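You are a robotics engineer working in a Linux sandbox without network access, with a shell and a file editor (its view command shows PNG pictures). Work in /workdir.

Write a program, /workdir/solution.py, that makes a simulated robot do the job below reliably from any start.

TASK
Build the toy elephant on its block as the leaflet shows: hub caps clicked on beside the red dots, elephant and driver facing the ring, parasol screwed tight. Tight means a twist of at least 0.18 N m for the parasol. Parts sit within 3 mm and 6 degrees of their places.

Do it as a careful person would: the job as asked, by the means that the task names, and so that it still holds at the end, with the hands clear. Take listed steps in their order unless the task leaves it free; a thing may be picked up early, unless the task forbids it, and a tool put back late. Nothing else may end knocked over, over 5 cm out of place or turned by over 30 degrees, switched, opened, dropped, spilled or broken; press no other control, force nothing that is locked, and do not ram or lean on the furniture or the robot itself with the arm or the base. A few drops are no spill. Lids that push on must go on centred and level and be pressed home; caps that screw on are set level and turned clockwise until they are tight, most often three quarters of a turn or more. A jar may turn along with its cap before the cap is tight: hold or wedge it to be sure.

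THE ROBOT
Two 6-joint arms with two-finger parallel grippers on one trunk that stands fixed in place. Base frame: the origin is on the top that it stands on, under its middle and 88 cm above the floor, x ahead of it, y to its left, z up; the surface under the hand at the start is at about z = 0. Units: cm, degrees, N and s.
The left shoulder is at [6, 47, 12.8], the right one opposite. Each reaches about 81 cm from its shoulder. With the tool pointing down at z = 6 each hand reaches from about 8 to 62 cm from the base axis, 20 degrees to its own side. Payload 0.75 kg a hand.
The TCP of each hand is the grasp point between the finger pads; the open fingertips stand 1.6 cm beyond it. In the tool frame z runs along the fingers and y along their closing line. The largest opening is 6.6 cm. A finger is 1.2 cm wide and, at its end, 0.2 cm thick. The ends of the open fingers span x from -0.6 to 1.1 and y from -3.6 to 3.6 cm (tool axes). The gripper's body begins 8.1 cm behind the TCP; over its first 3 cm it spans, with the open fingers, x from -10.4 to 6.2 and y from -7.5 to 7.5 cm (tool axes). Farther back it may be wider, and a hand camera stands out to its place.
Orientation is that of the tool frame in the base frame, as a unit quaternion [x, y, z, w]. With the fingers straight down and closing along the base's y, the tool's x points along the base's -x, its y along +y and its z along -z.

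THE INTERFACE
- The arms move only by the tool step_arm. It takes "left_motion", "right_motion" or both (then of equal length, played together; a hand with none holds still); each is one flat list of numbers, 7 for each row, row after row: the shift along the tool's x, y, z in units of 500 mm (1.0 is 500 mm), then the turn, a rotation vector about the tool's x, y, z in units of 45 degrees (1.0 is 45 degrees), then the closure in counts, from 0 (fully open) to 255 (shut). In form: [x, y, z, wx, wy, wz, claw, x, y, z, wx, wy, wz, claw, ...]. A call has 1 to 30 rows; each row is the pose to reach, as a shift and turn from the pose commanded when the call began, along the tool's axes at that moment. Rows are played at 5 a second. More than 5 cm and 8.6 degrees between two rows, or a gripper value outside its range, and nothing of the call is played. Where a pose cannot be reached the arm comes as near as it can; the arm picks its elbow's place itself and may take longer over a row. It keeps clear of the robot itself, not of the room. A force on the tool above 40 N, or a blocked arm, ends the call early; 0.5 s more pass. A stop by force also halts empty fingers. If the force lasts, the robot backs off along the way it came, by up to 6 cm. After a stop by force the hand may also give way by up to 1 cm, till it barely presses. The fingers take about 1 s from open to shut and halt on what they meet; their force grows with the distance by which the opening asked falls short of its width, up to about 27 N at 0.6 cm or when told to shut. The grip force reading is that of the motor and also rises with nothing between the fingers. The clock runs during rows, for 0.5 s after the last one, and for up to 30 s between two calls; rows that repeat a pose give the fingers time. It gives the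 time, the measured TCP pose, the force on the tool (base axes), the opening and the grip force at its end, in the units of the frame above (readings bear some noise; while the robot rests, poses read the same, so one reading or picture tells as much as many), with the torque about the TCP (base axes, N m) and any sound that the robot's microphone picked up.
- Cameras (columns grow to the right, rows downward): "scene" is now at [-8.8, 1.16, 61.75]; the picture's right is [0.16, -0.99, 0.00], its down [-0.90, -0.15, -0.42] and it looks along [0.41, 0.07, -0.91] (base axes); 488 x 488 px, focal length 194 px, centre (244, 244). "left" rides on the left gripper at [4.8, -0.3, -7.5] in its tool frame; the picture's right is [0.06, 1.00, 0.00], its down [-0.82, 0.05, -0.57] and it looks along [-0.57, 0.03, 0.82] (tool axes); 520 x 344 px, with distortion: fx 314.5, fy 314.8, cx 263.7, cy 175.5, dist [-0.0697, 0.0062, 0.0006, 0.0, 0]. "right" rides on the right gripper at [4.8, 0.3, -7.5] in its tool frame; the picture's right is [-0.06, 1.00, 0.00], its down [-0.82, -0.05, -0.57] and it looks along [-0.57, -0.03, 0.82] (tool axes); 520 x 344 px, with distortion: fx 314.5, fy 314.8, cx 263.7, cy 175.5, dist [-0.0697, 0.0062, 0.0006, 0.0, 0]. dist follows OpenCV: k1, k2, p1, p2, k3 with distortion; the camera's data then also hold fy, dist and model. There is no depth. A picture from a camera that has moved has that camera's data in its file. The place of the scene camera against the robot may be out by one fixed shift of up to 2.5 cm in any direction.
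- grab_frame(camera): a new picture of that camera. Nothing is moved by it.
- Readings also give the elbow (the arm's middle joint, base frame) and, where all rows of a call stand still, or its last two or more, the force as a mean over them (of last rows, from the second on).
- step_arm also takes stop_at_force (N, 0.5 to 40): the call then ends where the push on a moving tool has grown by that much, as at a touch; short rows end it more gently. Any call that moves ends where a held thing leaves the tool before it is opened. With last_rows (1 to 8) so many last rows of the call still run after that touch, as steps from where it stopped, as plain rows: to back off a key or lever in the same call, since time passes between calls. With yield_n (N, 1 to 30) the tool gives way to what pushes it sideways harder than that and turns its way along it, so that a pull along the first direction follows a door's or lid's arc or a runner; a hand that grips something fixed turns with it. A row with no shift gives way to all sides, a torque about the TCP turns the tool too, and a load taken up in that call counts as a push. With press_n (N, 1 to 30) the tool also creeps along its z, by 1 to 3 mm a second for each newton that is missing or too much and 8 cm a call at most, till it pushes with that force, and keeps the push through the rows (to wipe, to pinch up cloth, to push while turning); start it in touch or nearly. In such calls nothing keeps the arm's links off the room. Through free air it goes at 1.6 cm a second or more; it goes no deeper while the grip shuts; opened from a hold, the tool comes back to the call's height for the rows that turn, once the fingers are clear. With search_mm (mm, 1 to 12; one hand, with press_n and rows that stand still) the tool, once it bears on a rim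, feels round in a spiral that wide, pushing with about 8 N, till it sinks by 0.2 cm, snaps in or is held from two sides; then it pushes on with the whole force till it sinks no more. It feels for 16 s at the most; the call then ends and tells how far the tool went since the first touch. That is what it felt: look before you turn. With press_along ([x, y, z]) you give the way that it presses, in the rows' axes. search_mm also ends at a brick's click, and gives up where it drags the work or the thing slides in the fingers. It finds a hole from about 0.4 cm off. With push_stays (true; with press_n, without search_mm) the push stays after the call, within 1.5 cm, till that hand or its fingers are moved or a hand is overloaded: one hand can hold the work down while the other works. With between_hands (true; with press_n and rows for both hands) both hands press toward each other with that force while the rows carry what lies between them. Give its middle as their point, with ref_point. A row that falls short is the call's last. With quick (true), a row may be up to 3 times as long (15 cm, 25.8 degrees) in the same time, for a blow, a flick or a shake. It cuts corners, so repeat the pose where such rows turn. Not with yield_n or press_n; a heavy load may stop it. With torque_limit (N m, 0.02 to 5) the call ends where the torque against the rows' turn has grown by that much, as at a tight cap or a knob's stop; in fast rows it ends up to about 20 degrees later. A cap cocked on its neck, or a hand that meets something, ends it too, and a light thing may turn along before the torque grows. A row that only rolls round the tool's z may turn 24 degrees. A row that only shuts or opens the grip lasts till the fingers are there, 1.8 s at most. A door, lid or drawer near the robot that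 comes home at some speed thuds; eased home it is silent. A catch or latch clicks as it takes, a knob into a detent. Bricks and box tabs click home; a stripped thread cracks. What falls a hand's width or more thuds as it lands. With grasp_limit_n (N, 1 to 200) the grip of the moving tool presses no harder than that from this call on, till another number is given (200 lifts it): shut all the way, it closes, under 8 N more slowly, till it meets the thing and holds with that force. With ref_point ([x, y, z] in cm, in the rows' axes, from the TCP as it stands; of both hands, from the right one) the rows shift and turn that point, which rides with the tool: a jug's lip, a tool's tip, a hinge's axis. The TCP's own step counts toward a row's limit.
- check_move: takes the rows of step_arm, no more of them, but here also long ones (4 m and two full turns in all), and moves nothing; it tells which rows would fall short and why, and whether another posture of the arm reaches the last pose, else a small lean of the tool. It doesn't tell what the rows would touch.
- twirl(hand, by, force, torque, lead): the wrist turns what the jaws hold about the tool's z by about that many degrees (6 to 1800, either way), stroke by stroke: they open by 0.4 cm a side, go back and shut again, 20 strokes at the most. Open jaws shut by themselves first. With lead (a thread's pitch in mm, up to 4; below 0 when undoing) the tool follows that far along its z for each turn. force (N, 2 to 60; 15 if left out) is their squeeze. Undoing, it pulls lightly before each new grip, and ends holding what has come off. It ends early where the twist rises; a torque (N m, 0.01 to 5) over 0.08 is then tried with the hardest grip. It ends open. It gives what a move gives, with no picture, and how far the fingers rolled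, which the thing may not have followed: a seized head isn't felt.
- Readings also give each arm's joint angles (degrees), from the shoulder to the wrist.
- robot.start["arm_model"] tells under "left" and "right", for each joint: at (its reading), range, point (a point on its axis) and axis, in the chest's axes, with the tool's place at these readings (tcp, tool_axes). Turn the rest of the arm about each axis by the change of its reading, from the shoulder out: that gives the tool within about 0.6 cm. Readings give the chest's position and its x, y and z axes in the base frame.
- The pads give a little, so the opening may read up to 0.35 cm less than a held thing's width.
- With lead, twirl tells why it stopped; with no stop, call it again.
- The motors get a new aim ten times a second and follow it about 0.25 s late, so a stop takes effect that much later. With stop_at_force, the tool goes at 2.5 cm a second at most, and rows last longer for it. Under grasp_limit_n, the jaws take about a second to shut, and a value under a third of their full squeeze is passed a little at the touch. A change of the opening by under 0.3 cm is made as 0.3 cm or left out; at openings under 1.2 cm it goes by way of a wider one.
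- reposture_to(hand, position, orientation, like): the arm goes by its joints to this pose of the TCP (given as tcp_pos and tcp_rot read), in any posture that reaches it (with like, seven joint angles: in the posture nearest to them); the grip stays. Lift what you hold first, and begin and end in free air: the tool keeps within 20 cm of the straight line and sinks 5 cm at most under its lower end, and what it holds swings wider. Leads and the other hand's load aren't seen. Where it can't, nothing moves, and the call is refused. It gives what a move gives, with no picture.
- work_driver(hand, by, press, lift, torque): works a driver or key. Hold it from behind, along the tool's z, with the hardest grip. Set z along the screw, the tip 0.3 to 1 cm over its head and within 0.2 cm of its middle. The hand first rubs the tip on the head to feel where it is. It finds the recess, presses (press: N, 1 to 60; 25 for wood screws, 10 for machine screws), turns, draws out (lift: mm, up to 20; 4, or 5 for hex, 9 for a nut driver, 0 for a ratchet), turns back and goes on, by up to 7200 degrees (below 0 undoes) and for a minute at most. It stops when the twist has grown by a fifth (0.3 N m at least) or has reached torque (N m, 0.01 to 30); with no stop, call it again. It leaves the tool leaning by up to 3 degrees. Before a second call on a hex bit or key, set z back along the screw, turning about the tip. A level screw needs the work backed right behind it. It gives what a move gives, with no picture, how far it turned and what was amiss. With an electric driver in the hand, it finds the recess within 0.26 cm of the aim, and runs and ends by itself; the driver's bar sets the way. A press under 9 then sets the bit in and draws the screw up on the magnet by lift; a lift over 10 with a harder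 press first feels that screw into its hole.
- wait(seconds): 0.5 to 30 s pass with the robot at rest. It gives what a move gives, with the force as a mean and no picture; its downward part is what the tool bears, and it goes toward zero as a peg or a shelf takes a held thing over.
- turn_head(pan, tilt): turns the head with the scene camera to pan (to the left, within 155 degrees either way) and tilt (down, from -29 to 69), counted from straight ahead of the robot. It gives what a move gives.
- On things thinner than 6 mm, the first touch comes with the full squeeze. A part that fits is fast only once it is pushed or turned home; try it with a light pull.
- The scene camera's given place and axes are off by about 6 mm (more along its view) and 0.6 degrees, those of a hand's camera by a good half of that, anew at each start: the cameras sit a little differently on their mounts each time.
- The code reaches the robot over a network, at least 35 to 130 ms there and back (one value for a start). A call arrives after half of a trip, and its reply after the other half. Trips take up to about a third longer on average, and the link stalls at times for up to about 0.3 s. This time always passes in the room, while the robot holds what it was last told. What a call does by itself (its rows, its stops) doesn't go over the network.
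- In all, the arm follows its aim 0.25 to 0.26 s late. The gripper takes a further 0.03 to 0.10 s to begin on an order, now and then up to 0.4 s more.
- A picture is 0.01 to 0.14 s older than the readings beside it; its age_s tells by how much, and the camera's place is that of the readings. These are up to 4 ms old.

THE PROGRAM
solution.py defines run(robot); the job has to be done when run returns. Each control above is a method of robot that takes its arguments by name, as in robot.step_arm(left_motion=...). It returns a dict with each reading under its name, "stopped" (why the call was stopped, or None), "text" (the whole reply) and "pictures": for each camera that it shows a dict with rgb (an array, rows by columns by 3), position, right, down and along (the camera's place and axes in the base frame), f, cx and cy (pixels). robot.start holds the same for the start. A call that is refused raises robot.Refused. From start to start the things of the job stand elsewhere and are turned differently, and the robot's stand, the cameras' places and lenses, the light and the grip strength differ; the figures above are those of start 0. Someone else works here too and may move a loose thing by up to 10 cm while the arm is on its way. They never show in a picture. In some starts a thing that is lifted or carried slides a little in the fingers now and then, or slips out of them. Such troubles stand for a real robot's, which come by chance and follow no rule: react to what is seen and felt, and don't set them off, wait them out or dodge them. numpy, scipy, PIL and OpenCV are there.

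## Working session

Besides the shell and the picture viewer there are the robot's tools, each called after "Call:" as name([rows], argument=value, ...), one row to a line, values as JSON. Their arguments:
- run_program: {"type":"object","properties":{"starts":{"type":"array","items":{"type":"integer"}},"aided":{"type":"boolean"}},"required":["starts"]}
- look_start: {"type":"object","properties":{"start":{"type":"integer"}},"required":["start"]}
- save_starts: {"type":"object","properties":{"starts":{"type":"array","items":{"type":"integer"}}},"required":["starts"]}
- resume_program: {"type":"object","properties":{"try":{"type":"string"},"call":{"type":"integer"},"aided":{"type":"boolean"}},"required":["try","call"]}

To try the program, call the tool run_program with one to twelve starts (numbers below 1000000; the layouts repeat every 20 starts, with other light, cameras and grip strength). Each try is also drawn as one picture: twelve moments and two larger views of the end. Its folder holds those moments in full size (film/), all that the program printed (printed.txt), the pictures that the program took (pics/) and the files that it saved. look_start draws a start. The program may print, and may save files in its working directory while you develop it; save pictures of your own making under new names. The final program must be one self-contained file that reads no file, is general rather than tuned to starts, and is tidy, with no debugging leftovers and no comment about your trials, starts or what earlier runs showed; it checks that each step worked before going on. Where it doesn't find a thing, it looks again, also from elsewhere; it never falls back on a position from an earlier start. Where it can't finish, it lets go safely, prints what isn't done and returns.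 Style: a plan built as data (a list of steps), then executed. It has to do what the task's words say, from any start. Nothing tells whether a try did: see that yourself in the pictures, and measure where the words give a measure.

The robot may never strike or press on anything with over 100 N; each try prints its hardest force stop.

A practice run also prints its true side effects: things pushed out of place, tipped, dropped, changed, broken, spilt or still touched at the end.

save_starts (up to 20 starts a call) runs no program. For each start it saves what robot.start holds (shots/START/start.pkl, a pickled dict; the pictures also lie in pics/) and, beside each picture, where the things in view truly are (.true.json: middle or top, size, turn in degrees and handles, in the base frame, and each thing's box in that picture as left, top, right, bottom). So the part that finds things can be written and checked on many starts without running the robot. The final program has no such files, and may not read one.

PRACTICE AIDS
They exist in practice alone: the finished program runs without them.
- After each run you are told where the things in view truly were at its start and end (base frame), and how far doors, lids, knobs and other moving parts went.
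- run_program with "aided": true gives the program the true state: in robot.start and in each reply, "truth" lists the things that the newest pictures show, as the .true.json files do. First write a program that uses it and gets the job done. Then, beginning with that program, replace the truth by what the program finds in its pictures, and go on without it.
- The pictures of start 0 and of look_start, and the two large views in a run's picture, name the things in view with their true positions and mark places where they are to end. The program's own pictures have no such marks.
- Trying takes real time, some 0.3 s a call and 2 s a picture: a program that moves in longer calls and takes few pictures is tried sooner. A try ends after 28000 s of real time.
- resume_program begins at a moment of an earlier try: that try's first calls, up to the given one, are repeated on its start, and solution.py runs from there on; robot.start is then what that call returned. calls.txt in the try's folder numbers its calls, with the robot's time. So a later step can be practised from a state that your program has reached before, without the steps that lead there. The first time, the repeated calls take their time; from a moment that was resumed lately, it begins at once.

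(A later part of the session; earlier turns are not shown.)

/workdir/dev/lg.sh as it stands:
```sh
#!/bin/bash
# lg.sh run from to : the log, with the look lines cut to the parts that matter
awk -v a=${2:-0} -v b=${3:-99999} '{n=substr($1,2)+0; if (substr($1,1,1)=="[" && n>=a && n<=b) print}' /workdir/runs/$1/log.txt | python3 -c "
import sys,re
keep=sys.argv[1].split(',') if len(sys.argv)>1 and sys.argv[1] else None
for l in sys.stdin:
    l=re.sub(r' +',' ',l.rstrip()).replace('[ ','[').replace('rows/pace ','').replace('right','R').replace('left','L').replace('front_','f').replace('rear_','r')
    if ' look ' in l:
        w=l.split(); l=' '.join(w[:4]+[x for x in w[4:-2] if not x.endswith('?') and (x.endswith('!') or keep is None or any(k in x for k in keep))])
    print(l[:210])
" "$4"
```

Call:
resume_program(try="014_start3", call=114)

```text
start 3: the program ran to its end; ended at 265 s after 23 calls; force stops 0; side effects: te axle0 is still touched; te wheel1 is still touched; picture: runs/021_start3/film.png
truly, at the start (base frame, cm): wheeled axle middle [23.4, 18.5, 3.0], turned 90.0 degrees; spoked wheel middle [12.5, -11.9, 3.0], turned 20.0 degrees; wheeled axle middle [30.2, 18.5, 3.0], turned 90.0 degrees; spoked wheel middle [18.9, -9.6, 3.0], turned 20.0 degrees; brass elephant middle [40.2, 15.6, 5.0], turned 2.0 degrees; red saddle middle [30.5, 34.1, 1.7], turned 0.0 degrees; round seat middle [3.5, 15.1, 1.0], turned -113.0 degrees; elephant driver middle [35.7, -12.4, 2.0], turned 102.0 degrees; parasol middle [24.8, -30.8, 2.4], turned 17.0 degrees; toy cart middle [31.7, 3.0, 4.7], turned -90.0 degrees; axle rest middle [26.8, 18.7, 1.6], turned -90.0 degrees; wheel rack middle [16.8, -13.6, 1.2], turned -70.0 degrees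; toy elephant leaflet middle [55.5, 8.9, 13.3], turned -90.0 degrees; parasol block middle [41.6, -22.0, 1.0], turned -90.0 degrees
truly, at the end (base frame, cm): wheeled axle middle [28.2, 2.5, 4.3], turned 0.0 degrees; spoked wheel middle [12.5, -12.0, 3.0], turned 20.0 degrees; wheeled axle middle [37.0, 2.5, 4.3], turned -179.0 degrees; spoked wheel middle [28.1, -3.5, 5.9], turned -8.0 degrees; brass elephant middle [14.8, 3.0, 5.0], turned -60.0 degrees; red saddle middle [30.5, 34.1, 1.7], turned 0.0 degrees; round seat middle [3.5, 15.1, 1.0], turned -113.0 degrees; red hub cap middle [14.7, -17.8, 3.0], turned 20.0 degrees; red hub cap middle [21.1, -15.5, 3.0], turned 20.0 degrees; parasol middle [24.8, -30.8, 2.4], turned 17.0 degrees; toy cart middle [31.7, 3.0, 4.7], turned -90.0 degrees; axle rest middle [28.3, 20.3, 1.6], turned -90.0 degrees; wheel rack middle [16.8, -13.6, 1.2], turned -70.0 degrees; toy elephant leaflet middle [55.5, 8.9, 13.3], turned -90.0 degrees
^^^^^^^^^^^^^^^^^^^^^^^^^^^^^
  File "solution.py", line 1253, in settle
    if not self.glide(pose, pace):
           ~~~~~~~~~~^^^^^^^^^^^^
  File "solution.py", line 1239, in glide
    raise Trouble(f"the {self.side} hand cannot reach there")
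<run_path>.Trouble: the right hand cannot reach there
```

```bash
cd /workdir && dev/lg.sh 021_start3 0 999 axle,cart,cap | sed 's/ sd \[[^]]*\]//' | awk '/PICK|tip|REPLY|TROUBLE|grip . 0.00|!/ || /move . 0.1/' | cut -c1-170
```

```text
[114 0] PICK front wheel R cost 2.5 lean 70 z [-0.12 0.33 -0.94]
[119 233] look R seat:0.36/26!
[124 241] grip R 0.00 -> 4.72 21.8
[128 248] tip [-1.21 0.38 2.96] rot [-0.31 -0.47 -0.02]
[130 254] tip [-1.2 0.34 2.99] rot [-0.3 -0.28 -0.02]
[133 259] tip [-1.2 0.34 2.99] rot [-0.26 -0.27 -0.09]
[134 261] grip L 0.00 -> 0.0 17.0
[135 263] move L 0.12 err [0.16 0.21 -0.11] at [28.74 8.4 5.05] F [-7.1 13.9 2.5] op 0.00
[136 265] move L 0.12 err [0.1 0.2 -0.17] at [28.68 8.38 5. ] F [-7.6 19.2 2.2] op 0.00
[137 265] tip [-0.11 1.61 2.67] rot [-2.43 -0.27 0.32]
[137 265] TROUBLE the R hand cannot reach there
```

```bash
cd /workdir && ls && ls src dev && wc -l src/* && cat src/k_builder.py src/l_plan.py
```

```text
dev
pics
runs
shots
solution.py
src
start0
dev:
an1.py
an2.py
an3.py
ba.py
base0.py
build.py
dry.py
dryall.sh
fit1.pkl
fit1.py
fric.py
gba.py
hooks.py
kin0.py
kinerr.py
kinfit.py
lg.sh
lib.py
m_cart.py
m_finger.py
mk.py
plot.py
refine.py
replay.py
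shape0.pkl
sheet.py
show.py
stiff.py
sub.py
t_search.py
topview.py
truescene.py
tune.py
x_hyst.py
x_job.py
x_settle.py
x_survey.py
zoom.py

src:
a_geometry.py
b_shapes.py
c_kinematics.py
c_models.py
d_vision.py
e_belief.py
f_scene.py
g_hand.py
h_eyes.py
i_grips.py
j_handling.py
k_builder.py
l_plan.py
   96 src/a_geometry.py
  118 src/b_shapes.py
   65 src/c_kinematics.py
  158 src/c_models.py
  240 src/d_vision.py
  186 src/e_belief.py
  211 src/f_scene.py
  292 src/g_hand.py
  142 src/h_eyes.py
   82 src/i_grips.py
  152 src/j_handling.py
  179 src/k_builder.py
   13 src/l_plan.py
 1934 total
# ---------------------------------------------------------------- fitting the parts

# A part goes to `seat` on `base`, the last `travel` cm along `way` (both in the base's frame); `tip` enters first.
Step = namedtuple("Step", "part base seat way travel tip gap backed finish", defaults=[0.0, False, None])
CART_PLAY = spread_of((0.06, 0.06, 0.01), (0.1, 0.1, 0.7))
HOVER, NEARLY = 0.9, 0.3
FINGERTIPS = np.array(list(product((-0.15, 0.85), (-0.15, 0.15), [1.6])))


class Builder(Handler):
    """Carries out the steps of a plan."""

    def __init__(self, robot, plan):
        super().__init__(robot)
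        self.steps = {step.part: step for step in plan}

    def base_pose(self, step):
        """Where a step's base is, or will be once it is fitted itself."""
        base, below = self.scene[step.base], self.steps.get(step.base)
        if below is None or base.parent is self.scene[below.base]:
            return base.pose
        return self.seat_pose(below)

    def seat_pose(self, step, left=0.0):
        return self.base_pose(step) @ shift(-step.way * left) @ step.seat

    def way_out(self, step):
        return self.base_pose(step)[:3, :3] @ step.way * -(step.travel + HOVER)

    def place_costs(self, step, but=()):
        return self.costs_at(self.scene[step.part], self.seat_pose(step, NEARLY), self.way_out(step), step.gap, but)

    def clear_way(self, step):
        """Moves aside whatever lies where a part and the hand that brings it have to pass."""
        scene, part = self.scene, self.scene[step.part]
        loose = [thing for thing in scene.things.values() if thing.found and thing.parent is None
                 and thing.name not in ("leaflet", "block") and thing is not part]
        hold = best_hold(part, self.place_costs(step, [member for thing in loose for member in scene.family(thing)]))
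        other = best_hold(part, self.place_costs(step))
        hold = other if other.cost < hold.cost + 2 else hold
        if hold.cost == np.inf:
            raise Trouble(f"no hand can bring the {part.name} to its place")
        seat = self.seat_pose(step) @ hold.turned
        tools = np.array([shift(self.way_out(step) * share) @ seat @ hold.grip.pose for share in np.linspace(0, 1, 16)])
        middles, radii = hold.hand.balls(hold.hand.joints_to(tools), hold.grip.width + PICK_GAP, (part, inv(hold.grip.pose)))
        for thing in loose:
            bodies = [(member.shape, member.pose) for member in scene.family(thing) if member is not part]
            if room_among(bodies, middles, radii, 1).min() < 0.25:
                if thing.name in FIXTURES:
                    self.slide_aside(thing, middles, radii)
                else:
                    self.relay(thing, self.place_costs(self.steps[thing.name]))

    def relay(self, part, place_costs, unless=np.inf):
        """Puts a part down where it can be taken in a good grip, unless that costs too much."""
        cost, hold, pose = self.plan_relay(part, self.costs_at(part, part.pose), place_costs)
        if cost == unless == np.inf:
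            raise Trouble(f"no hand finds a way to move the {part.name}")
        if cost < unless:
            self.put_down(self.pick(part, hold), pose)

    def fetch(self, step):
        """Takes a part in a grip with which it can be fitted; gives the hand."""
        part, place_costs = self.scene[step.part], self.place_costs(step)
        hold = best_hold(part, self.costs_at(part, part.pose), place_costs)
        if hold.cost > best_hold(part, place_costs).cost + 6:
            self.relay(part, place_costs, unless=hold.cost - 5)
            hold = best_hold(part, self.costs_at(part, part.pose), place_costs)
        if hold.cost == np.inf:
            raise Trouble(f"no hand finds a grip on the {part.name}")
        return self.pick(part, hold)

    def misfit(self, step):
        """How far a part has yet to go, how far its tip is off that line, and by how much it leans."""
        part, base = self.scene[step.part], self.scene[step.base]
        pose = inv(step.seat) @ inv(base.pose) @ part.pose
        pose = max((pose @ turned for turned in look_alikes(part)), key=lambda pose: np.trace(pose))
        off, way = step.tip - apply(pose, step.tip), step.way @ step.seat[:3, :3]
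        return off @ way, norm(off - way * (off @ way)), norm(twist_of(pose)[3:5 + bool(part.kind.spins)])

    def brace(self, hand, step):
        """Sets a hand's shut fingertips behind a fitted axle's hub, and pushes the axle home."""
        axle, way = self.scene[step.part], self.base_pose(step)[:3, :3] @ step.way
        grid = np.array(list(product(range(-40, 41, 20), range(30, 71, 10), range(-90, 91, 45))))
        turns = [rz(heading(way) + aside) @ ry(-lean) @ DOWN @ rz(spin) for aside, lean, spin in grid]

        def tool(turned, left):
            reach = FINGERTIPS @ (way @ turned[:3, :3])
            touch = FINGERTIPS[reach > reach.max() - 0.05].mean(0)
            return shift(apply(self.seat_pose(step, left), (0, 0, -0.5))) @ turned @ shift(-touch)

        joints = hand.joints_to(np.array([[tool(turned, left) for turned in turns] for left in (0, 4)]))
        room = np.minimum(hand.clearance(joints[0], 0, but=list(self.scene.things.values()), most=4) - 2,
                          hand.clearance(joints[1], FULL_OPENING, but=[axle], most=1.5))
        room = np.minimum(room, 2.5 * hand.clearance(joints[0], 0, but=[axle], alone=True))
        costs = reach_cost(joints).max(0) + abs(grid - (0, 50, 0)) @ (0.03, 0.04, 0.02) + 4 * np.maximum(1.5 - room, 0)
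        if (costs + np.where(room > 0.3, 0, np.inf)).min() == np.inf:
            raise Trouble(f"the {hand.side} hand cannot get behind the {axle.name}")
        turned = turns[np.argmin(np.where(room > 0.3, costs, np.inf))]
        self.scene.loosen(axle, spread_of((0.02, 0.02, 0.5), 0.2))
        hand.travel_to(hand.joints_to(tool(turned, max(self.misfit(step)[0], 0) + 4)), opening=FULL_OPENING)
        self.see(hand, axle)
        hand.settle(tool(turned, self.misfit(step)[0] + 1.2), within=0.2)
        self.see(hand, axle)
        hand.grip(0)

        def back(force):
            hand.glide(tool(turned, -0.1), 0.12, free=False, force=way * force)
            self.scene.loosen(self.scene["cart"], CART_PLAY * 4)

        back(0)
        self.scene.reset(axle, axle.parent, step.seat, spread_of((0.04, 0.04, 0.05), (0.5, 0.5, 0)))
        back(4)
        return back

    def unbrace(self, hand, axle):
        hand.relax()
        hand.glide(shift(-2.5 * axle.pose[:3, 2]) @ hand.tool.pose, 0.25)
        hand.grip(FULL_OPENING)
        self.scene.loosen(self.scene["cart"], CART_PLAY)
        self.see(hand, axle)

    def mate(self, hand, step):
        part, base = hand.held, self.scene[step.base]
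        turned = self.best_turn(hand, self.seat_pose(step, NEARLY), self.way_out(step))

        def tool(left):
            return self.seat_pose(step, left) @ turned @ inv(part.local)

        def tip():
            return apply(part.local @ inv(turned), step.tip)

        hand.travel_to(hand.joints_to(shift(0, 0, 1.5) @ tool(step.travel + HOVER)), 1.2)
        self.watch(hand)
        back = self.brace(hand.other, self.steps[step.base]) if step.backed else None
        if back:
            self.watch(hand)
        hand.settle(tool(step.travel + 0.8), tip(), 0.2)
        self.watch(hand)
        observer = None
        stages = [max(step.travel - depth, -0.15) for depth in np.arange(0.6, step.travel + 4.3, 4.2)]
        for attempt in range(5):
            if attempt == 1 and step.travel < 1.6 and not step.backed:
                entry = apply(self.seat_pose(step, step.travel), step.tip)
                observer = self.eyes.go_and_see(entry, 19, 35, unit(entry - hand.camera.pose[:3, 3]), [part, base])
            hand.settle(tool(step.travel + 0.3), tip(), 0.08, 0.15)
            self.watch(hand, observer)
            for left in stages:
                hand.glide(tool(left), 0.12, free=False)
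                self.scene.loosen(self.scene["cart"], CART_PLAY)
                self.watch(hand, observer)
                if self.misfit(step)[0] > step.travel - 0.25:
                    break
            else:
                if step.finish == "click":
                    self.click(hand, step, tool, back)
                return
        raise Trouble(f"the {part.name} does not go in")

    def click(self, hand, step, tool, back):
        way = self.base_pose(step)[:3, :3] @ step.way
        for force in (4, 8, 12, 16, 20, 24):
            back(force + 4)
            hand.glide(tool(self.misfit(step)[0] - 0.1), 0.12, free=False, force=way * force)
            self.watch(hand)
            if "click" in hand.reply["text"]:
                break
        hand.relax()

    def fit(self, step):
        self.clear_way(step)
        hand = self.fetch(step)
        self.mate(hand, step)
        self.let_go(hand, self.scene[step.base])
        if step.backed:
            self.unbrace(hand.other, self.scene[step.base])
        part = self.scene[step.part]
        self.scene.loosen(part, spread_of(0.08, 1))
        self.eyes.look(hand, {part: SLIDE})
# ---------------------------------------------------------------- the plan

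PLAN = [
    *(Step(f"{end} axle", "cart", shift(4.42 * sign, 3.7, -1.35) @ rx(90), -Y, 8.35, (0, 0, 8.87), gap=-0.4)
      for end, sign in ENDS.items()),
    *(Step(f"{end} wheel", f"{end} axle", shift(0, 0, 7.42), -Z, 1.95, (0, 0, -0.5), backed=True) for end in ENDS),
    *(Step(f"{end} cap", f"{end} axle", shift(0, 0, 7.97), -Z, 0.9, (0, 0, 0), backed=True, finish="click") for end in ENDS),
    Step("elephant", "cart", shift(0.19, 0, 0), -Z, 0.5, (0, 0, -0.5)),
    Step("saddle", "elephant", shift(0, 0, 7.83), -Z, 1.52, (0, 0, 0)),
    Step("seat", "elephant", shift(0, 0, 8.06), -Z, 1.29, (0, 0, 0)),
    Step("driver", "elephant", shift(-4.83, 0, 8.4), -Z, 0.68, (0, 0, 0)),
    Step("parasol", "elephant", shift(0, 0, 8.36), -Z, 1.0, (0, 0, 0)),
]
```

```bash
cd /workdir && cat src/g_hand.py src/h_eyes.py
```

```text
# ---------------------------------------------------------------- moving a hand

FULL_OPENING = 6.6
PARKED = np.array([0, -25, 100, 0, 105, 0.0])
STIFFNESS = np.array([300, 470, 640, 120, 150, 100])  # of the joints, in N cm for a degree
SWAY = spread_of(0.08, 0.2)
JITTER = spread_of(0.008, 0.04)
# Balls round the gripper's body in the tool's frame: x, y, z and radius.
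HAND_BALLS = np.array([*((0, y, -8.8, 2.9) for y in (-5.6, -2.8, 0, 2.8, 5.6)), (5.2, 0, -8.4, 1.9),
                       (-4.5, 0, -11.5, 3.0), (-8.4, 0, -12.0, 3.8), (0, 0, -13, 4.0), (0, 0, -17, 4.0),
                       (0, 0, -21, 4.8)])


class Trouble(Exception):
    """Something did not go as it should."""


@lru_cache(maxsize=64)
def finger_balls(opening):
    """Small balls along the edges of both fingers."""
    rings = finger_solids(opening)[0].vertices.reshape(-1, 4, 3)
    tip, root = rings[[0, 1], 2:], rings[[7, 2], 2:]
    shares = np.linspace(0, 1, 16) * np.linspace(0.4, 1, 16)
    rails = tip + (root - tip) * shares[:, None, None, None]
    points = np.concatenate([rails, rails.mean(1, keepdims=True)], 1).reshape(-1, 3)
    balls = np.vstack([np.c_[points, 0.03 * (1.6 - points[:, 2])],
                       *((x, opening / 2 + 1.7, -5.6, 1.5) for x in (-1.5, 1.5))])
    return np.vstack([balls, balls * (1, -1, 1, 1)])


@lru_cache(maxsize=64)
def shape_balls(shape):
    """Balls strewn evenly over a shape."""
    size = shape.radius / 6
    _, first = np.unique(np.round(shape.skin[0] / size), axis=0, return_index=True)
    return np.c_[shape.skin[0][first], np.full(len(first), 0.1)]


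def room_among(bodies, middles, radii, most):
    """The room between each ball and the nearest of these (shape, pose) pairs, up to `most`."""
    radii = np.broadcast_to(radii, middles.shape[:-1])
    room = np.full(radii.shape, float(most))
    low, high = middles.reshape(-1, 3).min(0), middles.reshape(-1, 3).max(0)
    for shape, pose in bodies:
        middle = apply(pose, shape.middle)
        if norm(middle - np.clip(middle, low, high)) < shape.radius + most + 5:
            points = apply(inv(pose), middles)
            near = norm(np.maximum(abs(points - shape.middle) - shape.half, 0), axis=-1) - radii < room
            distances = shape.tree.query(points[near], distance_upper_bound=most + 5, eps=0.1)[0]
            room[near] = np.minimum(room[near], distances - radii[near])
    return room


class Hand:
    """One arm with its gripper and camera."""

    def __init__(self, robot, scene, side):
        self.robot, self.scene, self.side = robot, scene, side
        self.linkage = scene.add(Linkage(side), np.diag([1.0, 1.0, 1.0, 2.2, 2.2, 2.2]) ** 2)
        self.tool = scene.add(Node(parent=self.linkage), SWAY)
        mount = inv(self.read_pose(robot.start)) @ Picture(robot.start["pictures"][side]).read_pose
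        self.camera = scene.add(Camera(side, mount, self.tool), spread_of((0.2, 0.2, 0.35), 0.25))
        self.linkage.joints = joints_for(side, self.read_pose(robot.start))
        self.take_reading(robot.start)
        self.aim, self.claw, self.held, self.width = self.joints, 0, None, 0
        # Friction leaves each joint this far from its aim after it has moved down, and after it has moved up.
        self.lag = np.array([(0.1, 2.0, 0.65, 0.12, 0.17, 0.15), (-0.1, 0.05, 0.03, -0.12, -0.17, -0.15)])
        scene.hands[side] = self

    @property
    def joints(self):
        return self.linkage.joints

    @property
    def fingers(self):
        return shape_of(finger_solids, self.opening)

    @property
    def other(self):
        return self.scene.hands[SIDES[1 - SIDES.index(self.side)]]

    def read_pose(self, reply):
        pose = shift(reply[f"{self.side}_tcp_pos"])
        pose[:3, :3] = Rotation.from_quat(reply[f"{self.side}_tcp_rot"]).as_matrix()
        return pose

    def take_reading(self, reply):
        self.opening = reply[f"{self.side}_opening"]
        self.force = np.array(reply[f"{self.side}_ft_force"])
        self.take_pose(self.read_pose(reply))

    def take_pose(self, read_pose):
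        joints = joints_for(self.side, read_pose)
        self.scene.fade(self.tool, np.exp(-norm(joints - self.joints) / 120), SWAY)
        self.scene.loosen(self.tool, JITTER)
        self.linkage.joints = joints
        self.linkage.correct(0)

    def joints_to(self, pose):
        """The joint readings at which the tool truly has this pose, or these poses."""
        return joints_for(self.side, pose @ inv(self.tool.local)) - self.linkage.offsets

    def pose_at(self, joints):
        return tool_pose(self.side, joints + self.linkage.offsets) @ self.tool.local

    def call(self, method, **arguments):
        reply = getattr(self.robot, method)(**arguments)
        for hand in self.scene.hands.values():
            hand.take_reading(reply)
        self.reply = reply
        return reply

    def play(self, aims, **options):
        """Plays one row for each set of joint aims; tells whether the arm went through with them."""
        for first in range(0, len(aims), 30):
            poses = inv(tool_pose(self.side, self.aim)) @ tool_pose(self.side, np.array(aims[first:first + 30]))
            rows = [(*twist_of(pose) / np.repeat([50, 45], 3), self.claw) for pose in poses]
            reply = self.call("step_arm", **{f"{self.side}_motion": np.ravel(rows).tolist()}, **options)
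            self.aim = aims[first:first + 30][-1]
            if reply["stopped"] or any("reach" in key for key in reply):
                self.take_aim()
                return False
        return True

    def take_aim(self):
        """Makes the arm's aim known again, by aiming where it stands."""
        self.aim = self.joints - self.lag.mean(0)
        pose = tool_pose(self.side, self.aim)
        try:
            self.call("reposture_to", hand=self.side, position=pose[:3, 3].tolist(),
                      orientation=Rotation.from_matrix(pose[:3, :3]).as_quat().tolist())
        except self.robot.Refused:
            self.aim = self.joints

    def relax(self):
        """Stops pushing."""
        aim = self.joints - self.lag.mean(0)
        self.play(spaced(self.side, np.array([self.aim, aim]), 0.3)[1:])

    def follow(self, path, pace=1.0, free=True, force=np.zeros(3), **options):
        """Moves through joint readings, each joint aimed ahead by its friction and by its share of a force."""
        path = spaced(self.side, np.vstack([self.joints, path]), pace)
        ahead = np.minimum(np.arange(1, len(path)) + 1, len(path) - 1)
        ways = np.tanh((path[ahead] - path[np.maximum(ahead - 4, 0)]) / (0.04, 0.04, 0.06, 0.12, 0.12, 0.12))
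        torques = force @ self.pose_at(path[-1])[:3, :3] @ np.degrees(jacobian(self.side, path[-1])[:3])
        middle, half = self.lag.mean(0) - torques / STIFFNESS, (self.lag[0] - self.lag[1]) / 2
        aims = path[1:] - middle + half * ways
        ending = [aims[-1], aims[-1], path[-1] - middle] if free else [aims[-1]]
        done = self.play([path[0] - middle + half * ways[0], *aims, *ending], **options)
        if done and free:
            misses = np.clip(self.joints - path[-1], -0.5, 0.5) * (abs(ways[-1]) > 0.9)
            self.lag += misses * np.where([ways[-1] < 0, ways[-1] > 0], 0.35, 0.12)
        return done

    def line_to(self, pose, start=None):
        """Joint readings along a straight way to a pose."""
        start = self.tool.pose if start is None else start
        step = twist_of(inv(start) @ pose)
        count = int(max(norm(step[:3]) / 0.5, norm(step[3:]) / 3)) + 1
        return self.joints_to(np.array([start @ nudge(step * (k + 1) / count) for k in range(count)]))

    def glide(self, pose, pace=0.3, **options):
        path = self.line_to(pose)
        if joint_room(path).min() < 0:
            raise Trouble(f"the {self.side} hand cannot reach there")
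        return self.follow(path, pace, **options)

    def error_at(self, pose, point):
        """How far a point of the tool, in cm, and the tool's axes, in degrees, are from a pose."""
        off = inv(self.tool.pose) @ pose
        return norm(apply(off, point) - point), norm(twist_of(off)[3:])

    def settle(self, pose, point=np.zeros(3), within=0.1, pace=0.3):
        """Goes straight to a pose and corrects until the readings agree."""
        for _ in range(4):
            distance, angle = self.error_at(pose, point)
            if distance < within and angle < 0.4 + 4 * within:
                break
            if not self.glide(pose, pace):
                raise Trouble(f"the {self.side} hand met something")

    def grip(self, opening, limit=200):
        self.claw = int(round(255 * (1 - np.clip(opening / FULL_OPENING, 0, 1))))
        self.play([self.aim] * 3, grasp_limit_n=limit)

    # ------------------------------------------------------------ keeping clear

    def balls(self, joints, opening, load):
        """Balls round the arm and its load at many joint readings: their middles, and their radii."""
        links = link_poses(self.side, joints + self.linkage.offsets)
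        tools = links[-1] @ self.tool.local
        balls = [HAND_BALLS, finger_balls(round(opening, 1))]
        if load:
            carried = shape_balls(load[0].shape)
            balls.append(np.c_[apply(load[1], carried[:, :3]), carried[:, 3]])
        balls = np.vstack(balls)
        middles = balls[:, :3] @ np.swapaxes(tools[:, :3, :3], 1, 2) + tools[:, None, :3, 3]
        elbow, wrist = links[2][:, None, :3, 3], links[4][:, None, :3, 3]
        forearm = elbow + (wrist - elbow) * np.linspace(0, 0.85, 6)[:, None]
        return np.concatenate([middles, forearm], 1), np.r_[balls[:, 3], np.full(6, 4.8)]

    def load(self):
        return (self.held, self.held.local) if self.held else None

    def clearance(self, joints, opening=None, load=None, but=(), most=3.0, alone=False):
        """The room between the arm and all else at many joint readings; up to `most`, and negative out of reach."""
        joints = np.atleast_2d(joints)
        reached = joint_room(joints) >= 0
        middles, radii = self.balls(np.where(reached[:, None], joints, PARKED),
                                    self.opening if opening is None else opening, load)
        bodies = self.scene.obstacles([*but, self.held])
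        room = np.minimum(middles[..., 2] - radii, room_among(bodies, middles, radii, most))
        if not alone:
            others, other_radii = self.other.balls(self.other.joints[None], self.other.opening, None)
            for large in (other_radii > 1, other_radii <= 1):
                distances, nearest = cKDTree(others[0, large]).query(middles, k=[1, 2, 3], distance_upper_bound=15)
                gaps = (distances - np.r_[other_radii[large], 0][nearest]).min(2) - radii
                room = np.minimum(room, gaps - 1.0)
        return np.where(reached, room.min(1), -9)

    def route(self, goal, margin=1.5):
        """A way through free air to these joint readings, as a list of such readings."""
        stops = [self.joints, goal, PARKED]
        for end in (self.joints, goal):
            pose = self.pose_at(end)
            inward = unit((SHOULDER[self.side] - pose[:3, 3]) * (1, 1, 0))
            ways = [*(Z * up + inward * back for up, back in ((4, 0), (9, 1), (15, 4), (22, 9), (5, 7), (12, 14))),
                    -5 * pose[:3, 2], -11 * pose[:3, 2]]
            stops += list(self.joints_to(np.array([shift(way) @ pose for way in ways])))
            stops += [end + (0, -lift, 0, 0, 0, 0) for lift in (12, 30)]
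        stops = np.array(stops)
        rooms = self.clearance(stops, load=self.load())
        usable = [k for k in range(len(stops)) if k < 2 or rooms[k] > margin]
        queue, reached = [(0.0, 0.0, [0])], set()
        while queue:
            _, length, way = heapq.heappop(queue)
            if way[-1] in reached or (len(way) > 1 and not self.is_clear(stops, rooms, way[-2:], margin)):
                continue
            if way[-1] == 1:
                return stops[way[1:]]
            reached.add(way[-1])
            for k in usable:
                if k not in reached:
                    total = length + travel(stops[way[-1]], stops[k]) + 5
                    heapq.heappush(queue, (total + travel(stops[k], goal), total, way + [k]))
        raise Trouble(f"the {self.side} hand finds no free way")

    def is_clear(self, stops, rooms, leg, margin):
        """Whether a leg keeps the margin, or near its ends at least the room that they have."""
        path = spaced(self.side, stops[leg], 0.3, ease=False)
        needed = np.full(len(path), float(margin))
        for end, steps in zip(leg, (np.arange(len(path)), np.arange(len(path))[::-1])):
            needed = np.minimum(needed, min(rooms[end] - 0.05, 0.7 * rooms[end]) + 0.12 * steps)
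        return all((self.clearance(path[k::4], load=self.load(), most=margin + 0.1) >= needed[k::4]).all()
                   for k in (2, 0, 1, 3) if k < len(path))

    def travel_to(self, joints, margin=1.5, opening=None):
        if not self.follow(self.route(joints, margin), 0.75 if self.held else 1.0):
            raise Trouble(f"the {self.side} hand was stopped on its way")
        if opening is not None and abs(opening - self.opening) > 0.3:
            self.grip(opening)

    def park(self):
        if abs(self.joints - PARKED).max() > 5:
            self.travel_to(PARKED)

    def widest_opening(self, pose, width, least, but):
        """The widest opening round a part with which the fingers keep clear at a pose."""
        openings = [min(width + gap, FULL_OPENING) for gap in (6, 2.6, 1.8, 1.2, 0.8, least)]
        rooms = np.array([self.clearance(self.joints_to(pose), opening, but=but, alone=True)[0] for opening in openings])
        return openings[np.argmax(rooms >= min(0.4, rooms[-1] - 0.02))]


def travel(joints, others):
    return norm((joints - others) * (1, 1, 0.8, 0.4, 0.4, 0.25))


def spaced(side, path, pace, ease=True):
    """A path of joint angles cut into rows; at pace 1 a row goes 3.2 cm or 6 degrees at the most."""
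    counts = abs(np.diff(path, axis=0)).max(1).astype(int) + 1
    fine = np.vstack([path[:1], *(np.linspace(a, b, n + 1)[1:] for a, b, n in zip(path, path[1:], counts))])
    poses = tool_pose(side, fine)
    lengths = np.maximum(norm(np.diff(poses[:, :3, 3], axis=0), axis=1) / 3.2,
                         np.degrees(norm(np.diff(poses[:, :3, :3], axis=0), axis=(1, 2))) / np.sqrt(2) / 6)
    run = np.r_[0, np.cumsum(lengths + 1e-9)] / pace
    speeds = np.ones(int(run[-1]) + 1 + 2 * ease)
    if ease:
        speeds = np.minimum(speeds, 0.34 * np.minimum(np.arange(len(speeds)) + 1, len(speeds) - np.arange(len(speeds))))
    marks = np.r_[0, np.cumsum(speeds)] / speeds.sum() * run[-1]
    return np.column_stack([np.interp(marks, run, column) for column in fine.T])


# ---------------------------------------------------------------- looking

DOWN = np.diag([-1.0, 1, -1, 1])


def reach_cost(joints):
    """How awkward postures are: it grows near the joints' ends and near full stretch."""
    room = np.nan_to_num(np.minimum(joints - JOINT_RANGE[:, 0], JOINT_RANGE[:, 1] - joints), nan=-1)
    cost = (np.maximum(1 - room / (6, 10, 36, 20, 18, 20), 0) ** 2 * (3, 3, 6, 3, 3, 3)).sum(-1)
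    return np.where((room > (1, 3, 6, 3, 3, 3)).all(-1), cost, np.inf)


class Eyes:
    """Takes the pictures and keeps the scene true to them."""

    def __init__(self, robot, scene):
        self.robot, self.scene = robot, scene
        self.hands = list(scene.hands.values())
        self.head = scene.add(Camera("scene", np.eye(4)), spread_of(1.4, 0.5))
        self.finger_looks = dict.fromkeys(SIDES, 0)

    def picture(self, camera):
        picture = Picture(self.robot.grab_frame(camera=camera.name)["pictures"][camera.name])
        if camera is self.head:
            camera.local, camera.mount = picture.read_pose @ inv(camera.mount) @ camera.local, picture.read_pose
        else:
            self.scene.hands[camera.name].take_pose(picture.read_pose @ inv(camera.mount))
        if camera.table_tint is None:
            camera.table_tint = picture.measure_table()
        picture.table_tint = camera.table_tint
        return picture

    def look(self, hand, slacks=None):
        """Measures all that a hand's camera shows; tells for each thing whether it was there."""
        scene, camera, slacks = self.scene, hand.camera, slacks or {}
        picture = self.last = self.picture(camera)
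        if not hand.held and self.finger_looks[hand.side] < 4:
            fit, accept = scene.fit(camera, picture, hand.tool, hand.fingers, [], 0)
            if fit.share > 0.3:
                self.finger_looks[hand.side] += 1
                accept()
        seen = {}
        for thing in scene.in_view(camera, picture, 42):
            if thing.name != "leaflet":
                seen[thing] = scene.measure(camera, picture, thing, slacks.get(thing))
                thing.confirmed |= bool(seen[thing] and thing.fit.share > SURE_SHARE and thing.fit.points > 40)
        return seen

    def viewpoints(self, hands, point, distance, elevation, across, hidden):
        """Postures from which a hand's camera sees a point, as (hand, joints), the best first."""
        options = []
        grid = np.array(list(product(range(0, 360, 15), (-24, -12, 0, 12, 24), (1, 1.25, 1.6))))
        for hand in hands:
            mount = hand.camera.local
            poses = np.array([shift(point) @ rz(turned) @ ry(elevation + raised - 55) @ DOWN
                              @ shift(-mount[:3, 3] - mount[:3, 2] * distance * far) for turned, raised, far in grid])
            joints = hand.joints_to(poses)
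            costs = reach_cost(joints) + abs(grid[:, 1]) / 15 + 4 * (grid[:, 2] - 1)
            costs += 0.004 * np.nan_to_num([travel(hand.joints, j) for j in joints])
            costs += 5 * ((poses @ mount)[:, :3, 2] @ across) ** 2
            options += [(cost, hand, j, pose @ mount) for cost, j, pose in zip(costs, joints, poses) if cost < np.inf]
        for _, hand, joints, camera in sorted(options, key=lambda option: option[0]):
            blockers = [(shape, inv(camera) @ hand.camera.pose @ pose)
                        for shape, pose in self.scene.bodies(hand.camera, hidden, everything=True)
                        if shape is not hand.fingers or pose[2, 3] > 12]
            if not covered(apply(inv(camera), [point]), blockers, 0.5)[0] and hand.clearance(joints)[0] > 2.0:
                yield hand, joints

    def go_and_see(self, point, distance, elevation, across=np.zeros(3), hidden=(), hands=None):
        """Brings a free hand's camera to bear on a point, if it can across some direction; gives that hand."""
        free = [hand for hand in hands or self.hands if not hand.held]
        for hand, joints in islice(self.viewpoints(free, point, distance, elevation, across, hidden), 6):
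            with suppress(Trouble):
                hand.travel_to(joints, 2.0, opening=FULL_OPENING)
                return hand
        return None

    def overview(self, tilt=58):
        """A picture of the whole table, with the hands out of the way."""
        for hand in self.hands:
            hand.park()
        if abs(self.hands[0].reply["head pan, tilt"] - np.array([0, tilt])).max() > 2:
            self.hands[0].call("turn_head", pan=0, tilt=tilt)
        return self.picture(self.head)

    def confirm(self, thing):
        """Has a close look at where a thing should be, and for it round about."""
        view = dict(point=thing.middle, distance=19 + thing.shape.radius, elevation=55, hidden=self.scene.family(thing))
        nearest = min(self.hands, key=lambda hand: norm(SHOULDER[hand.side] - thing.middle))
        nearest.other.park()
        hand = self.go_and_see(**view, hands=[nearest])
        if not hand:
            nearest.park()
            hand = self.go_and_see(**view)
        thing.confirmed = False
        if hand:
            self.look(hand, {thing: thing.on_table(thing.pose, 0.5, 10)})
            if not thing.confirmed and self.scene.search(hand.camera, self.last, thing):
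                self.look(hand)
        if not thing.confirmed:
            self.scene.forget(thing)
        return thing.confirmed

    def survey(self):
        """Finds everything on the table."""
        scene = self.scene
        picture = self.overview()
        loose = [thing for thing in scene.things.values() if thing.name not in NESTS or thing.name == "parasol"]
        for thing in loose:
            if not thing.found:
                scene.search(self.head, picture, thing)
        for thing in sorted(loose[1:], key=lambda thing: thing.middle[1]):
            if thing.found and not thing.confirmed and thing.parent is None:
                self.confirm(thing)
        for thing in loose:
            if not thing.found:
                self.hunt(thing)

    def hunt(self, thing):
        """Looks for a thing that is not where it was, from the head and then with the hands."""
        scene, last_place = self.scene, None if thing.new else thing.middle
        scene.forget(thing)
        picture = self.overview()
        if scene.search(self.head, picture, thing) and (thing.name == "leaflet" or self.confirm(thing)):
            return
        taken = shadow(picture, scene.bodies(self.head), 1) | ~picture.table_area(self.head.pose)
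        places = [place for place, _ in seeds(picture, self.head.pose, thing.shape, taken, None)][:3]
        grid = [np.array([x, y, 0.0]) for x in (10, 27, 44) for y in range(-38, 39, 19) if np.hypot(x, y) > 12]
        if last_place is not None:
            places = [last_place * (1, 1, 0), *places]
            grid.sort(key=lambda place: norm(place - last_place))
        for place in places + grid:
            nearest = min(self.hands, key=lambda hand: norm(SHOULDER[hand.side] - place))
            nearest.other.park()
            hand = self.go_and_see(place + Z, 30, 70, hands=[nearest])
            if hand:
                self.look(hand)
                if scene.search(hand.camera, self.last, thing) and self.confirm(thing):
                    return
        raise Trouble(f"the {thing.name} is nowhere to be seen")
```

```bash
cd /workdir && cat src/i_grips.py src/j_handling.py
```

```text
# ---------------------------------------------------------------- ways to hold a part

# The fingers close on `middle` along the thing's y axis, turned about z by `facing`. They touch it with one
# of the `pads` (x and z in the tool's frame), the first being best. The tool points along the thing's -z axis
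# and then leans about the closing line, at best by `lean`.
Pinch = namedtuple("Pinch", "middle facing width pads lean leans cost", defaults=[0])
RIM_PADS, PADS = [(-0.05, 1.1), (0.05, 1.35)], [(0.3, 0.9), (0.3, 1.35)]
PINCHES = {
    "axle": [Pinch((0, 0, 0), 0, 4.76, RIM_PADS, -120, (-170, -80))],
    "wheel": [Pinch((0, 0, 0), 0, 4.76, RIM_PADS, 60, (10, 90))],
    "cap": [Pinch((0, 0, 0.7), 0, 1.6, [(0.3, 1.2)], 60, (10, 90))],
    "elephant": [Pinch((-0.3, 0, 5.5), facing, 4.92, [(0.3, 0.7)], 0, (-60, 60)) for facing in (0, 180)],
    "saddle": [Pinch((0, 0, -1.6), 0, 5.6, PADS, -10, (-130, 130))],
    "seat": [Pinch((0, 0, 1.86), 0, 4.16, PADS, -10, (-140, 140))],
    "driver": [*(Pinch((0, 0, 0.75), facing, 1.75, [(0.3, 1.3)], 0, (-110, 110)) for facing in (0, 180)),
               *(Pinch((0, 0, 3.55), facing, 1.4, [(0.3, 1.1)], 0, (-70, 70), 5) for facing in range(0, 360, 30))],
    "parasol": [Pinch((0, 0, 5.2), 0, 4.8, PADS, -10, (-120, 120))],
    "rest": [Pinch((1.2, y, 2.5), facing, 1.78, PADS[:1], 0, (-30, 30)) for y in (-3.4, 3.4) for facing in (0, 180)],
    "rack": [Pinch((-3.2, 0, 1.5), facing, 2.36, PADS[1:], 0, (-30, 30)) for facing in (90, 270)],
    "holder": [Pinch((0, 0, 1.3), 0, 6.0, PADS, 0, (-50, 50))],
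}
Grip = namedtuple("Grip", "pose middle width cost")
Hold = namedtuple("Hold", "cost hand grip turned")
STAND_OFF = 4.0
# How much wider than a thing the fingers are taken to be as they come to it.
PICK_GAP = 0.8


@lru_cache
def grips_of(thing):
    """The ways to hold a thing, each with the tool's pose in the thing's frame."""
    grips = [Grip(shift(pinch.middle) @ rz(pinch.facing) @ ry(lean) @ DOWN @ shift(-x, 0, -z),
                  np.array(pinch.middle, float), pinch.width, pinch.cost + abs(lean - pinch.lean) / 25 + 1.5 * rank)
             for pinch in PINCHES[thing.name.split()[-1]] for rank, (x, z) in enumerate(pinch.pads)
             for lean in range(pinch.leans[0], pinch.leans[1] + 1, 10)]
    balls = np.vstack([HAND_BALLS, finger_balls(grips[0].width + PICK_GAP)])
    return [grip for grip in grips if (thing.shape.tree.query(apply(grip.pose, balls[:, :3]))[0] > balls[:, 3]).all()]


@lru_cache
def look_alikes(thing):
    """The turns that leave a thing looking the same."""
    turns = [rz(angle) for angle in np.arange(0, 360, 360 / (thing.kind.spins or 36))]
    return np.array(turns + [rx(180) @ turned for turned in turns if thing.name.endswith("wheel")])


def passage(tools, way):
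    """The poses that a tool passes at a thing: there, backed off from it, and along the thing's way out."""
    shares = np.linspace(0, 1, int(norm(way) / 2.5) + 2)[1:]
    return np.array([tools, tools @ shift(0, 0, -STAND_OFF), *(shift(way * share) @ tools for share in shares)])


def hold_costs(hand, tools, opening, way, but, least=0.12):
    """How awkward these tool poses are, with the fingers so far open, on a thing that comes or goes by some shift."""
    joints = hand.joints_to(passage(tools, way))
    costs = np.where(abs(joints - joints[0]).max((0, -1)) < 50, reach_cost(joints).max(0), np.inf)
    room = np.ones(costs.shape)
    for stage in joints:
        left = (costs < np.inf) & (room > least)
        if left.any():
            rooms = hand.clearance(stage[left], min(opening, FULL_OPENING), but=but, most=1.0, alone=True)
            room[left] = np.minimum(room[left], rooms)
    return np.where(room > least, costs + 4 * (1 - room) ** 3, np.inf)


def grip_costs(hand, thing, pose, way, gap, but):
    """The cost of each grip on a thing at some pose, for each of the thing's look-alike turns."""
    grips = grips_of(thing)
    tools = pose @ look_alikes(thing) @ np.array([grip.pose for grip in grips])[:, None]
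    return hold_costs(hand, tools, grips[0].width + gap, way, [thing, *but])


def best_hold(thing, pick_costs, place_costs=None):
    """The best hand and grip, given each hand's costs where the thing lies and where it is to go."""
    grips, holds = grips_of(thing), []
    for hand, costs in pick_costs.items():
        totals = costs.min(1) + [grip.cost for grip in grips] + (place_costs[hand].min(1) if place_costs else 0)
        best = totals.argmin()
        holds.append(Hold(totals[best], hand, grips[best], look_alikes(thing)[costs[best].argmin()]))
    return min(holds, key=lambda hold: hold.cost)


# ---------------------------------------------------------------- taking things up and putting them down

SLIDE = spread_of(0.3, 6)
CREEP = spread_of(0.015, 0.15)
FIXTURES = ("rest", "rack", "holder")
LIFT = 4 * Z


def lane_solids():
    """The space beside the cart through which the axles, wheels and caps come."""
    return [box((-8.5, -11, -3.6), (8.5, 16, 0))]


class Handler:
    """Moves things about on the table."""

    def __init__(self, robot):
        self.scene = Scene()
        self.hands = [Hand(robot, self.scene, side) for side in SIDES]
        self.eyes = Eyes(robot, self.scene)

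    def costs_at(self, thing, pose, way=LIFT, gap=PICK_GAP, but=()):
        return {hand: grip_costs(hand, thing, pose, way, gap, but) for hand in self.hands}

    def see(self, hand, thing):
        """Makes sure by a look that a thing still lies where it did."""
        if self.eyes.look(hand, {thing: spread_of(0.4, 5)}).get(thing) is False:
            raise Trouble(f"the {thing.name} is not where it was")

    def watch(self, hand, observer=None):
        """Measures the held thing and all round it."""
        thing = hand.held
        if abs(hand.opening - hand.width) > 0.5:
            raise Trouble(f"the {thing.name} has left the fingers")
        pads = apply(inv(thing.local), (0.3, 0, 1))
        self.scene.loosen(thing, spread_about(pads, CREEP))
        for viewer in filter(None, (hand, observer)):
            self.eyes.look(viewer, {thing: spread_about(pads, SLIDE)})

    def grasp(self, thing, hold):
        """Closes the fingers on a thing."""
        scene, hand, grip = self.scene, hold.hand, hold.grip

        def tool(back=0.0):
            return thing.pose @ hold.turned @ grip.pose @ shift(0, 0, -back)

        hand.other.park()
        hand.travel_to(hand.joints_to(tool(STAND_OFF)), opening=FULL_OPENING)
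        self.see(hand, thing)
        hand.settle(tool(2.2), within=0.3)
        self.see(hand, thing)
        hand.grip(hand.widest_opening(tool(), grip.width, PICK_GAP, [thing]))
        hand.settle(tool(), within=0.2, pace=0.2)
        self.see(hand, thing)
        hand.settle(tool(), within=0.13, pace=0.2)
        hand.grip(0)
        if abs(hand.opening - grip.width) > 0.45:
            raise Trouble(f"the fingers missed the {thing.name}")
        scene.attach(thing, hand.tool)
        hand.held, hand.width = thing, hand.opening
        middle, across = apply(hold.turned, grip.middle), thing.local[1, :3]
        scene.loosen(thing, spread_about(middle, spread_of(0.1, 2.5)))
        scene.constrain(hand.tool, thing, np.r_[across, np.radians(np.cross(middle, across))],
                        -apply(thing.local, middle)[1], 0.05)
        return hand

    def pick(self, thing, hold):
        hand = self.grasp(thing, hold)
        hand.glide(shift(LIFT) @ hand.tool.pose, 0.25)
        self.watch(hand)
        return hand

    def let_go(self, hand, base=None):
        """Opens the fingers and backs off; from then on the thing rides on this base."""
        hand.relax()
        opening = hand.widest_opening(hand.tool.pose, hand.opening, 0.4, [])
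        self.scene.attach(hand.held, base)
        hand.held = None
        hand.grip(opening)
        hand.glide(hand.tool.pose @ shift(0, 0, -STAND_OFF), 0.25)

    def best_turn(self, hand, pose, way):
        """Of the held thing's look-alike turns, the one with which it best comes to a pose."""
        thing = hand.held
        costs = hold_costs(hand, pose @ look_alikes(thing) @ inv(thing.local), hand.opening, way, [], least=-0.05)
        if costs.min() == np.inf:
            raise Trouble(f"the {hand.side} hand cannot bring the {thing.name} there in this grip")
        return look_alikes(thing)[costs.argmin()]

    def put_down(self, hand, pose):
        thing = hand.held
        pose = pose @ self.best_turn(hand, pose, LIFT)
        hand.travel_to(hand.joints_to(shift(0, 0, 3) @ pose @ inv(thing.local)))
        self.watch(hand)
        hand.settle(shift(0, 0, 0.6) @ pose @ inv(thing.local), within=0.2)
        hand.glide(shift(0, 0, -0.15) @ pose @ inv(thing.local), 0.1, free=False)
        self.let_go(hand)
        pose = shift(0, 0, -apply(thing.pose, thing.shape.vertices)[:, 2].min()) @ thing.pose
        self.scene.reset(thing, None, pose, thing.on_table(pose, 0.5, 6) + spread_of(0.05, 2))
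        self.see(hand, thing)

    def free_poses(self, thing, up):
        """Poses for a thing on the table, out of the way and with room round them, the most promising first."""
        spins = thing.kind.spins if abs(up[2]) == 1 else 1
        yaws = np.arange(0, 360 / spins, 30) if spins else [0]
        places = np.array(list(product(np.arange(6, 50, 3.0), np.arange(-39, 40, 3.0), [0])))
        bodies = self.scene.obstacles(self.scene.family(thing)) + [(shape_of(lane_solids), self.scene["cart"].pose)]
        field = room_among(bodies, places + 2 * Z, 0, 20)
        field[apply(inv(self.scene["leaflet"].pose), places)[:, 0] > -10] = 0
        reaches = np.array([norm(places - shoulder * (1, 1, 0), axis=1) for shoulder in SHOULDER.values()])
        worth = np.minimum(field - thing.shape.radius, 5) - 0.4 * np.maximum(reaches - 50, 0).max(0) \
            - 0.5 * np.maximum(28 - reaches, 0).max(0)
        taken, balls = [], shape_balls(thing.shape)
        for k in np.argsort(-worth):
            if field[k] > 3 and all(norm(places[k] - place) > 6 for place in taken):
                taken.append(places[k])
                poses = [shift(places[k]) @ rz(yaw) @ thing.resting(up) for yaw in yaws]
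                yield [pose for pose in poses if room_among(bodies, apply(pose, balls[:, :3]), 0, 3).min() > 1.8]

    def plan_relay(self, thing, pick_costs, place_costs):
        """Where to put a thing down so that it can be taken anew: the cost, the first hold, and the pose."""
        best = (np.inf, None, None)
        for rank, up in enumerate(thing.kind.ups):
            for count, poses in enumerate(islice(self.free_poses(thing, up), 14)):
                for pose in poses:
                    costs = self.costs_at(thing, pose)
                    first = best_hold(thing, pick_costs, costs)
                    option = (first.cost + best_hold(thing, costs, place_costs).cost + 2 * rank, first, pose)
                    best = min(best, option, key=lambda option: option[0])
                if best[0] < 2 + count + 2 * rank:
                    return best
        return best

    def slide_aside(self, fixture, middles, radii):
        """Slides a fixture just clear of these balls."""
        family = self.scene.family(fixture)
        others = self.scene.obstacles(family)
        own = np.vstack([apply(member.pose, shape_balls(member.shape)[:, :3]) for member in family])
        for length, way in product((1.5, 2.2, 2.9, 3.6, 4.2), np.c_[circle(16), np.zeros(16)]):
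            move = shift(length * way)
            if room_among([(member.shape, move @ member.pose) for member in family], middles, radii, 1).min() > 0.7 \
                    and room_among(others, apply(move, own), 0, 1).min() > 0.7:
                hold = best_hold(fixture, self.costs_at(fixture, fixture.pose, length * way, but=family))
                if hold.cost < np.inf:
                    hand = self.grasp(fixture, hold)
                    hand.glide(move @ hand.tool.pose, 0.15, free=False)
                    self.let_go(hand)
                    self.scene.loosen(fixture, spread_of((0.2, 0.2, 0.1), (1, 1, 2)))
                    return self.see(hand, fixture)
        raise Trouble(f"the {fixture.name} cannot be slid out of the way")
```

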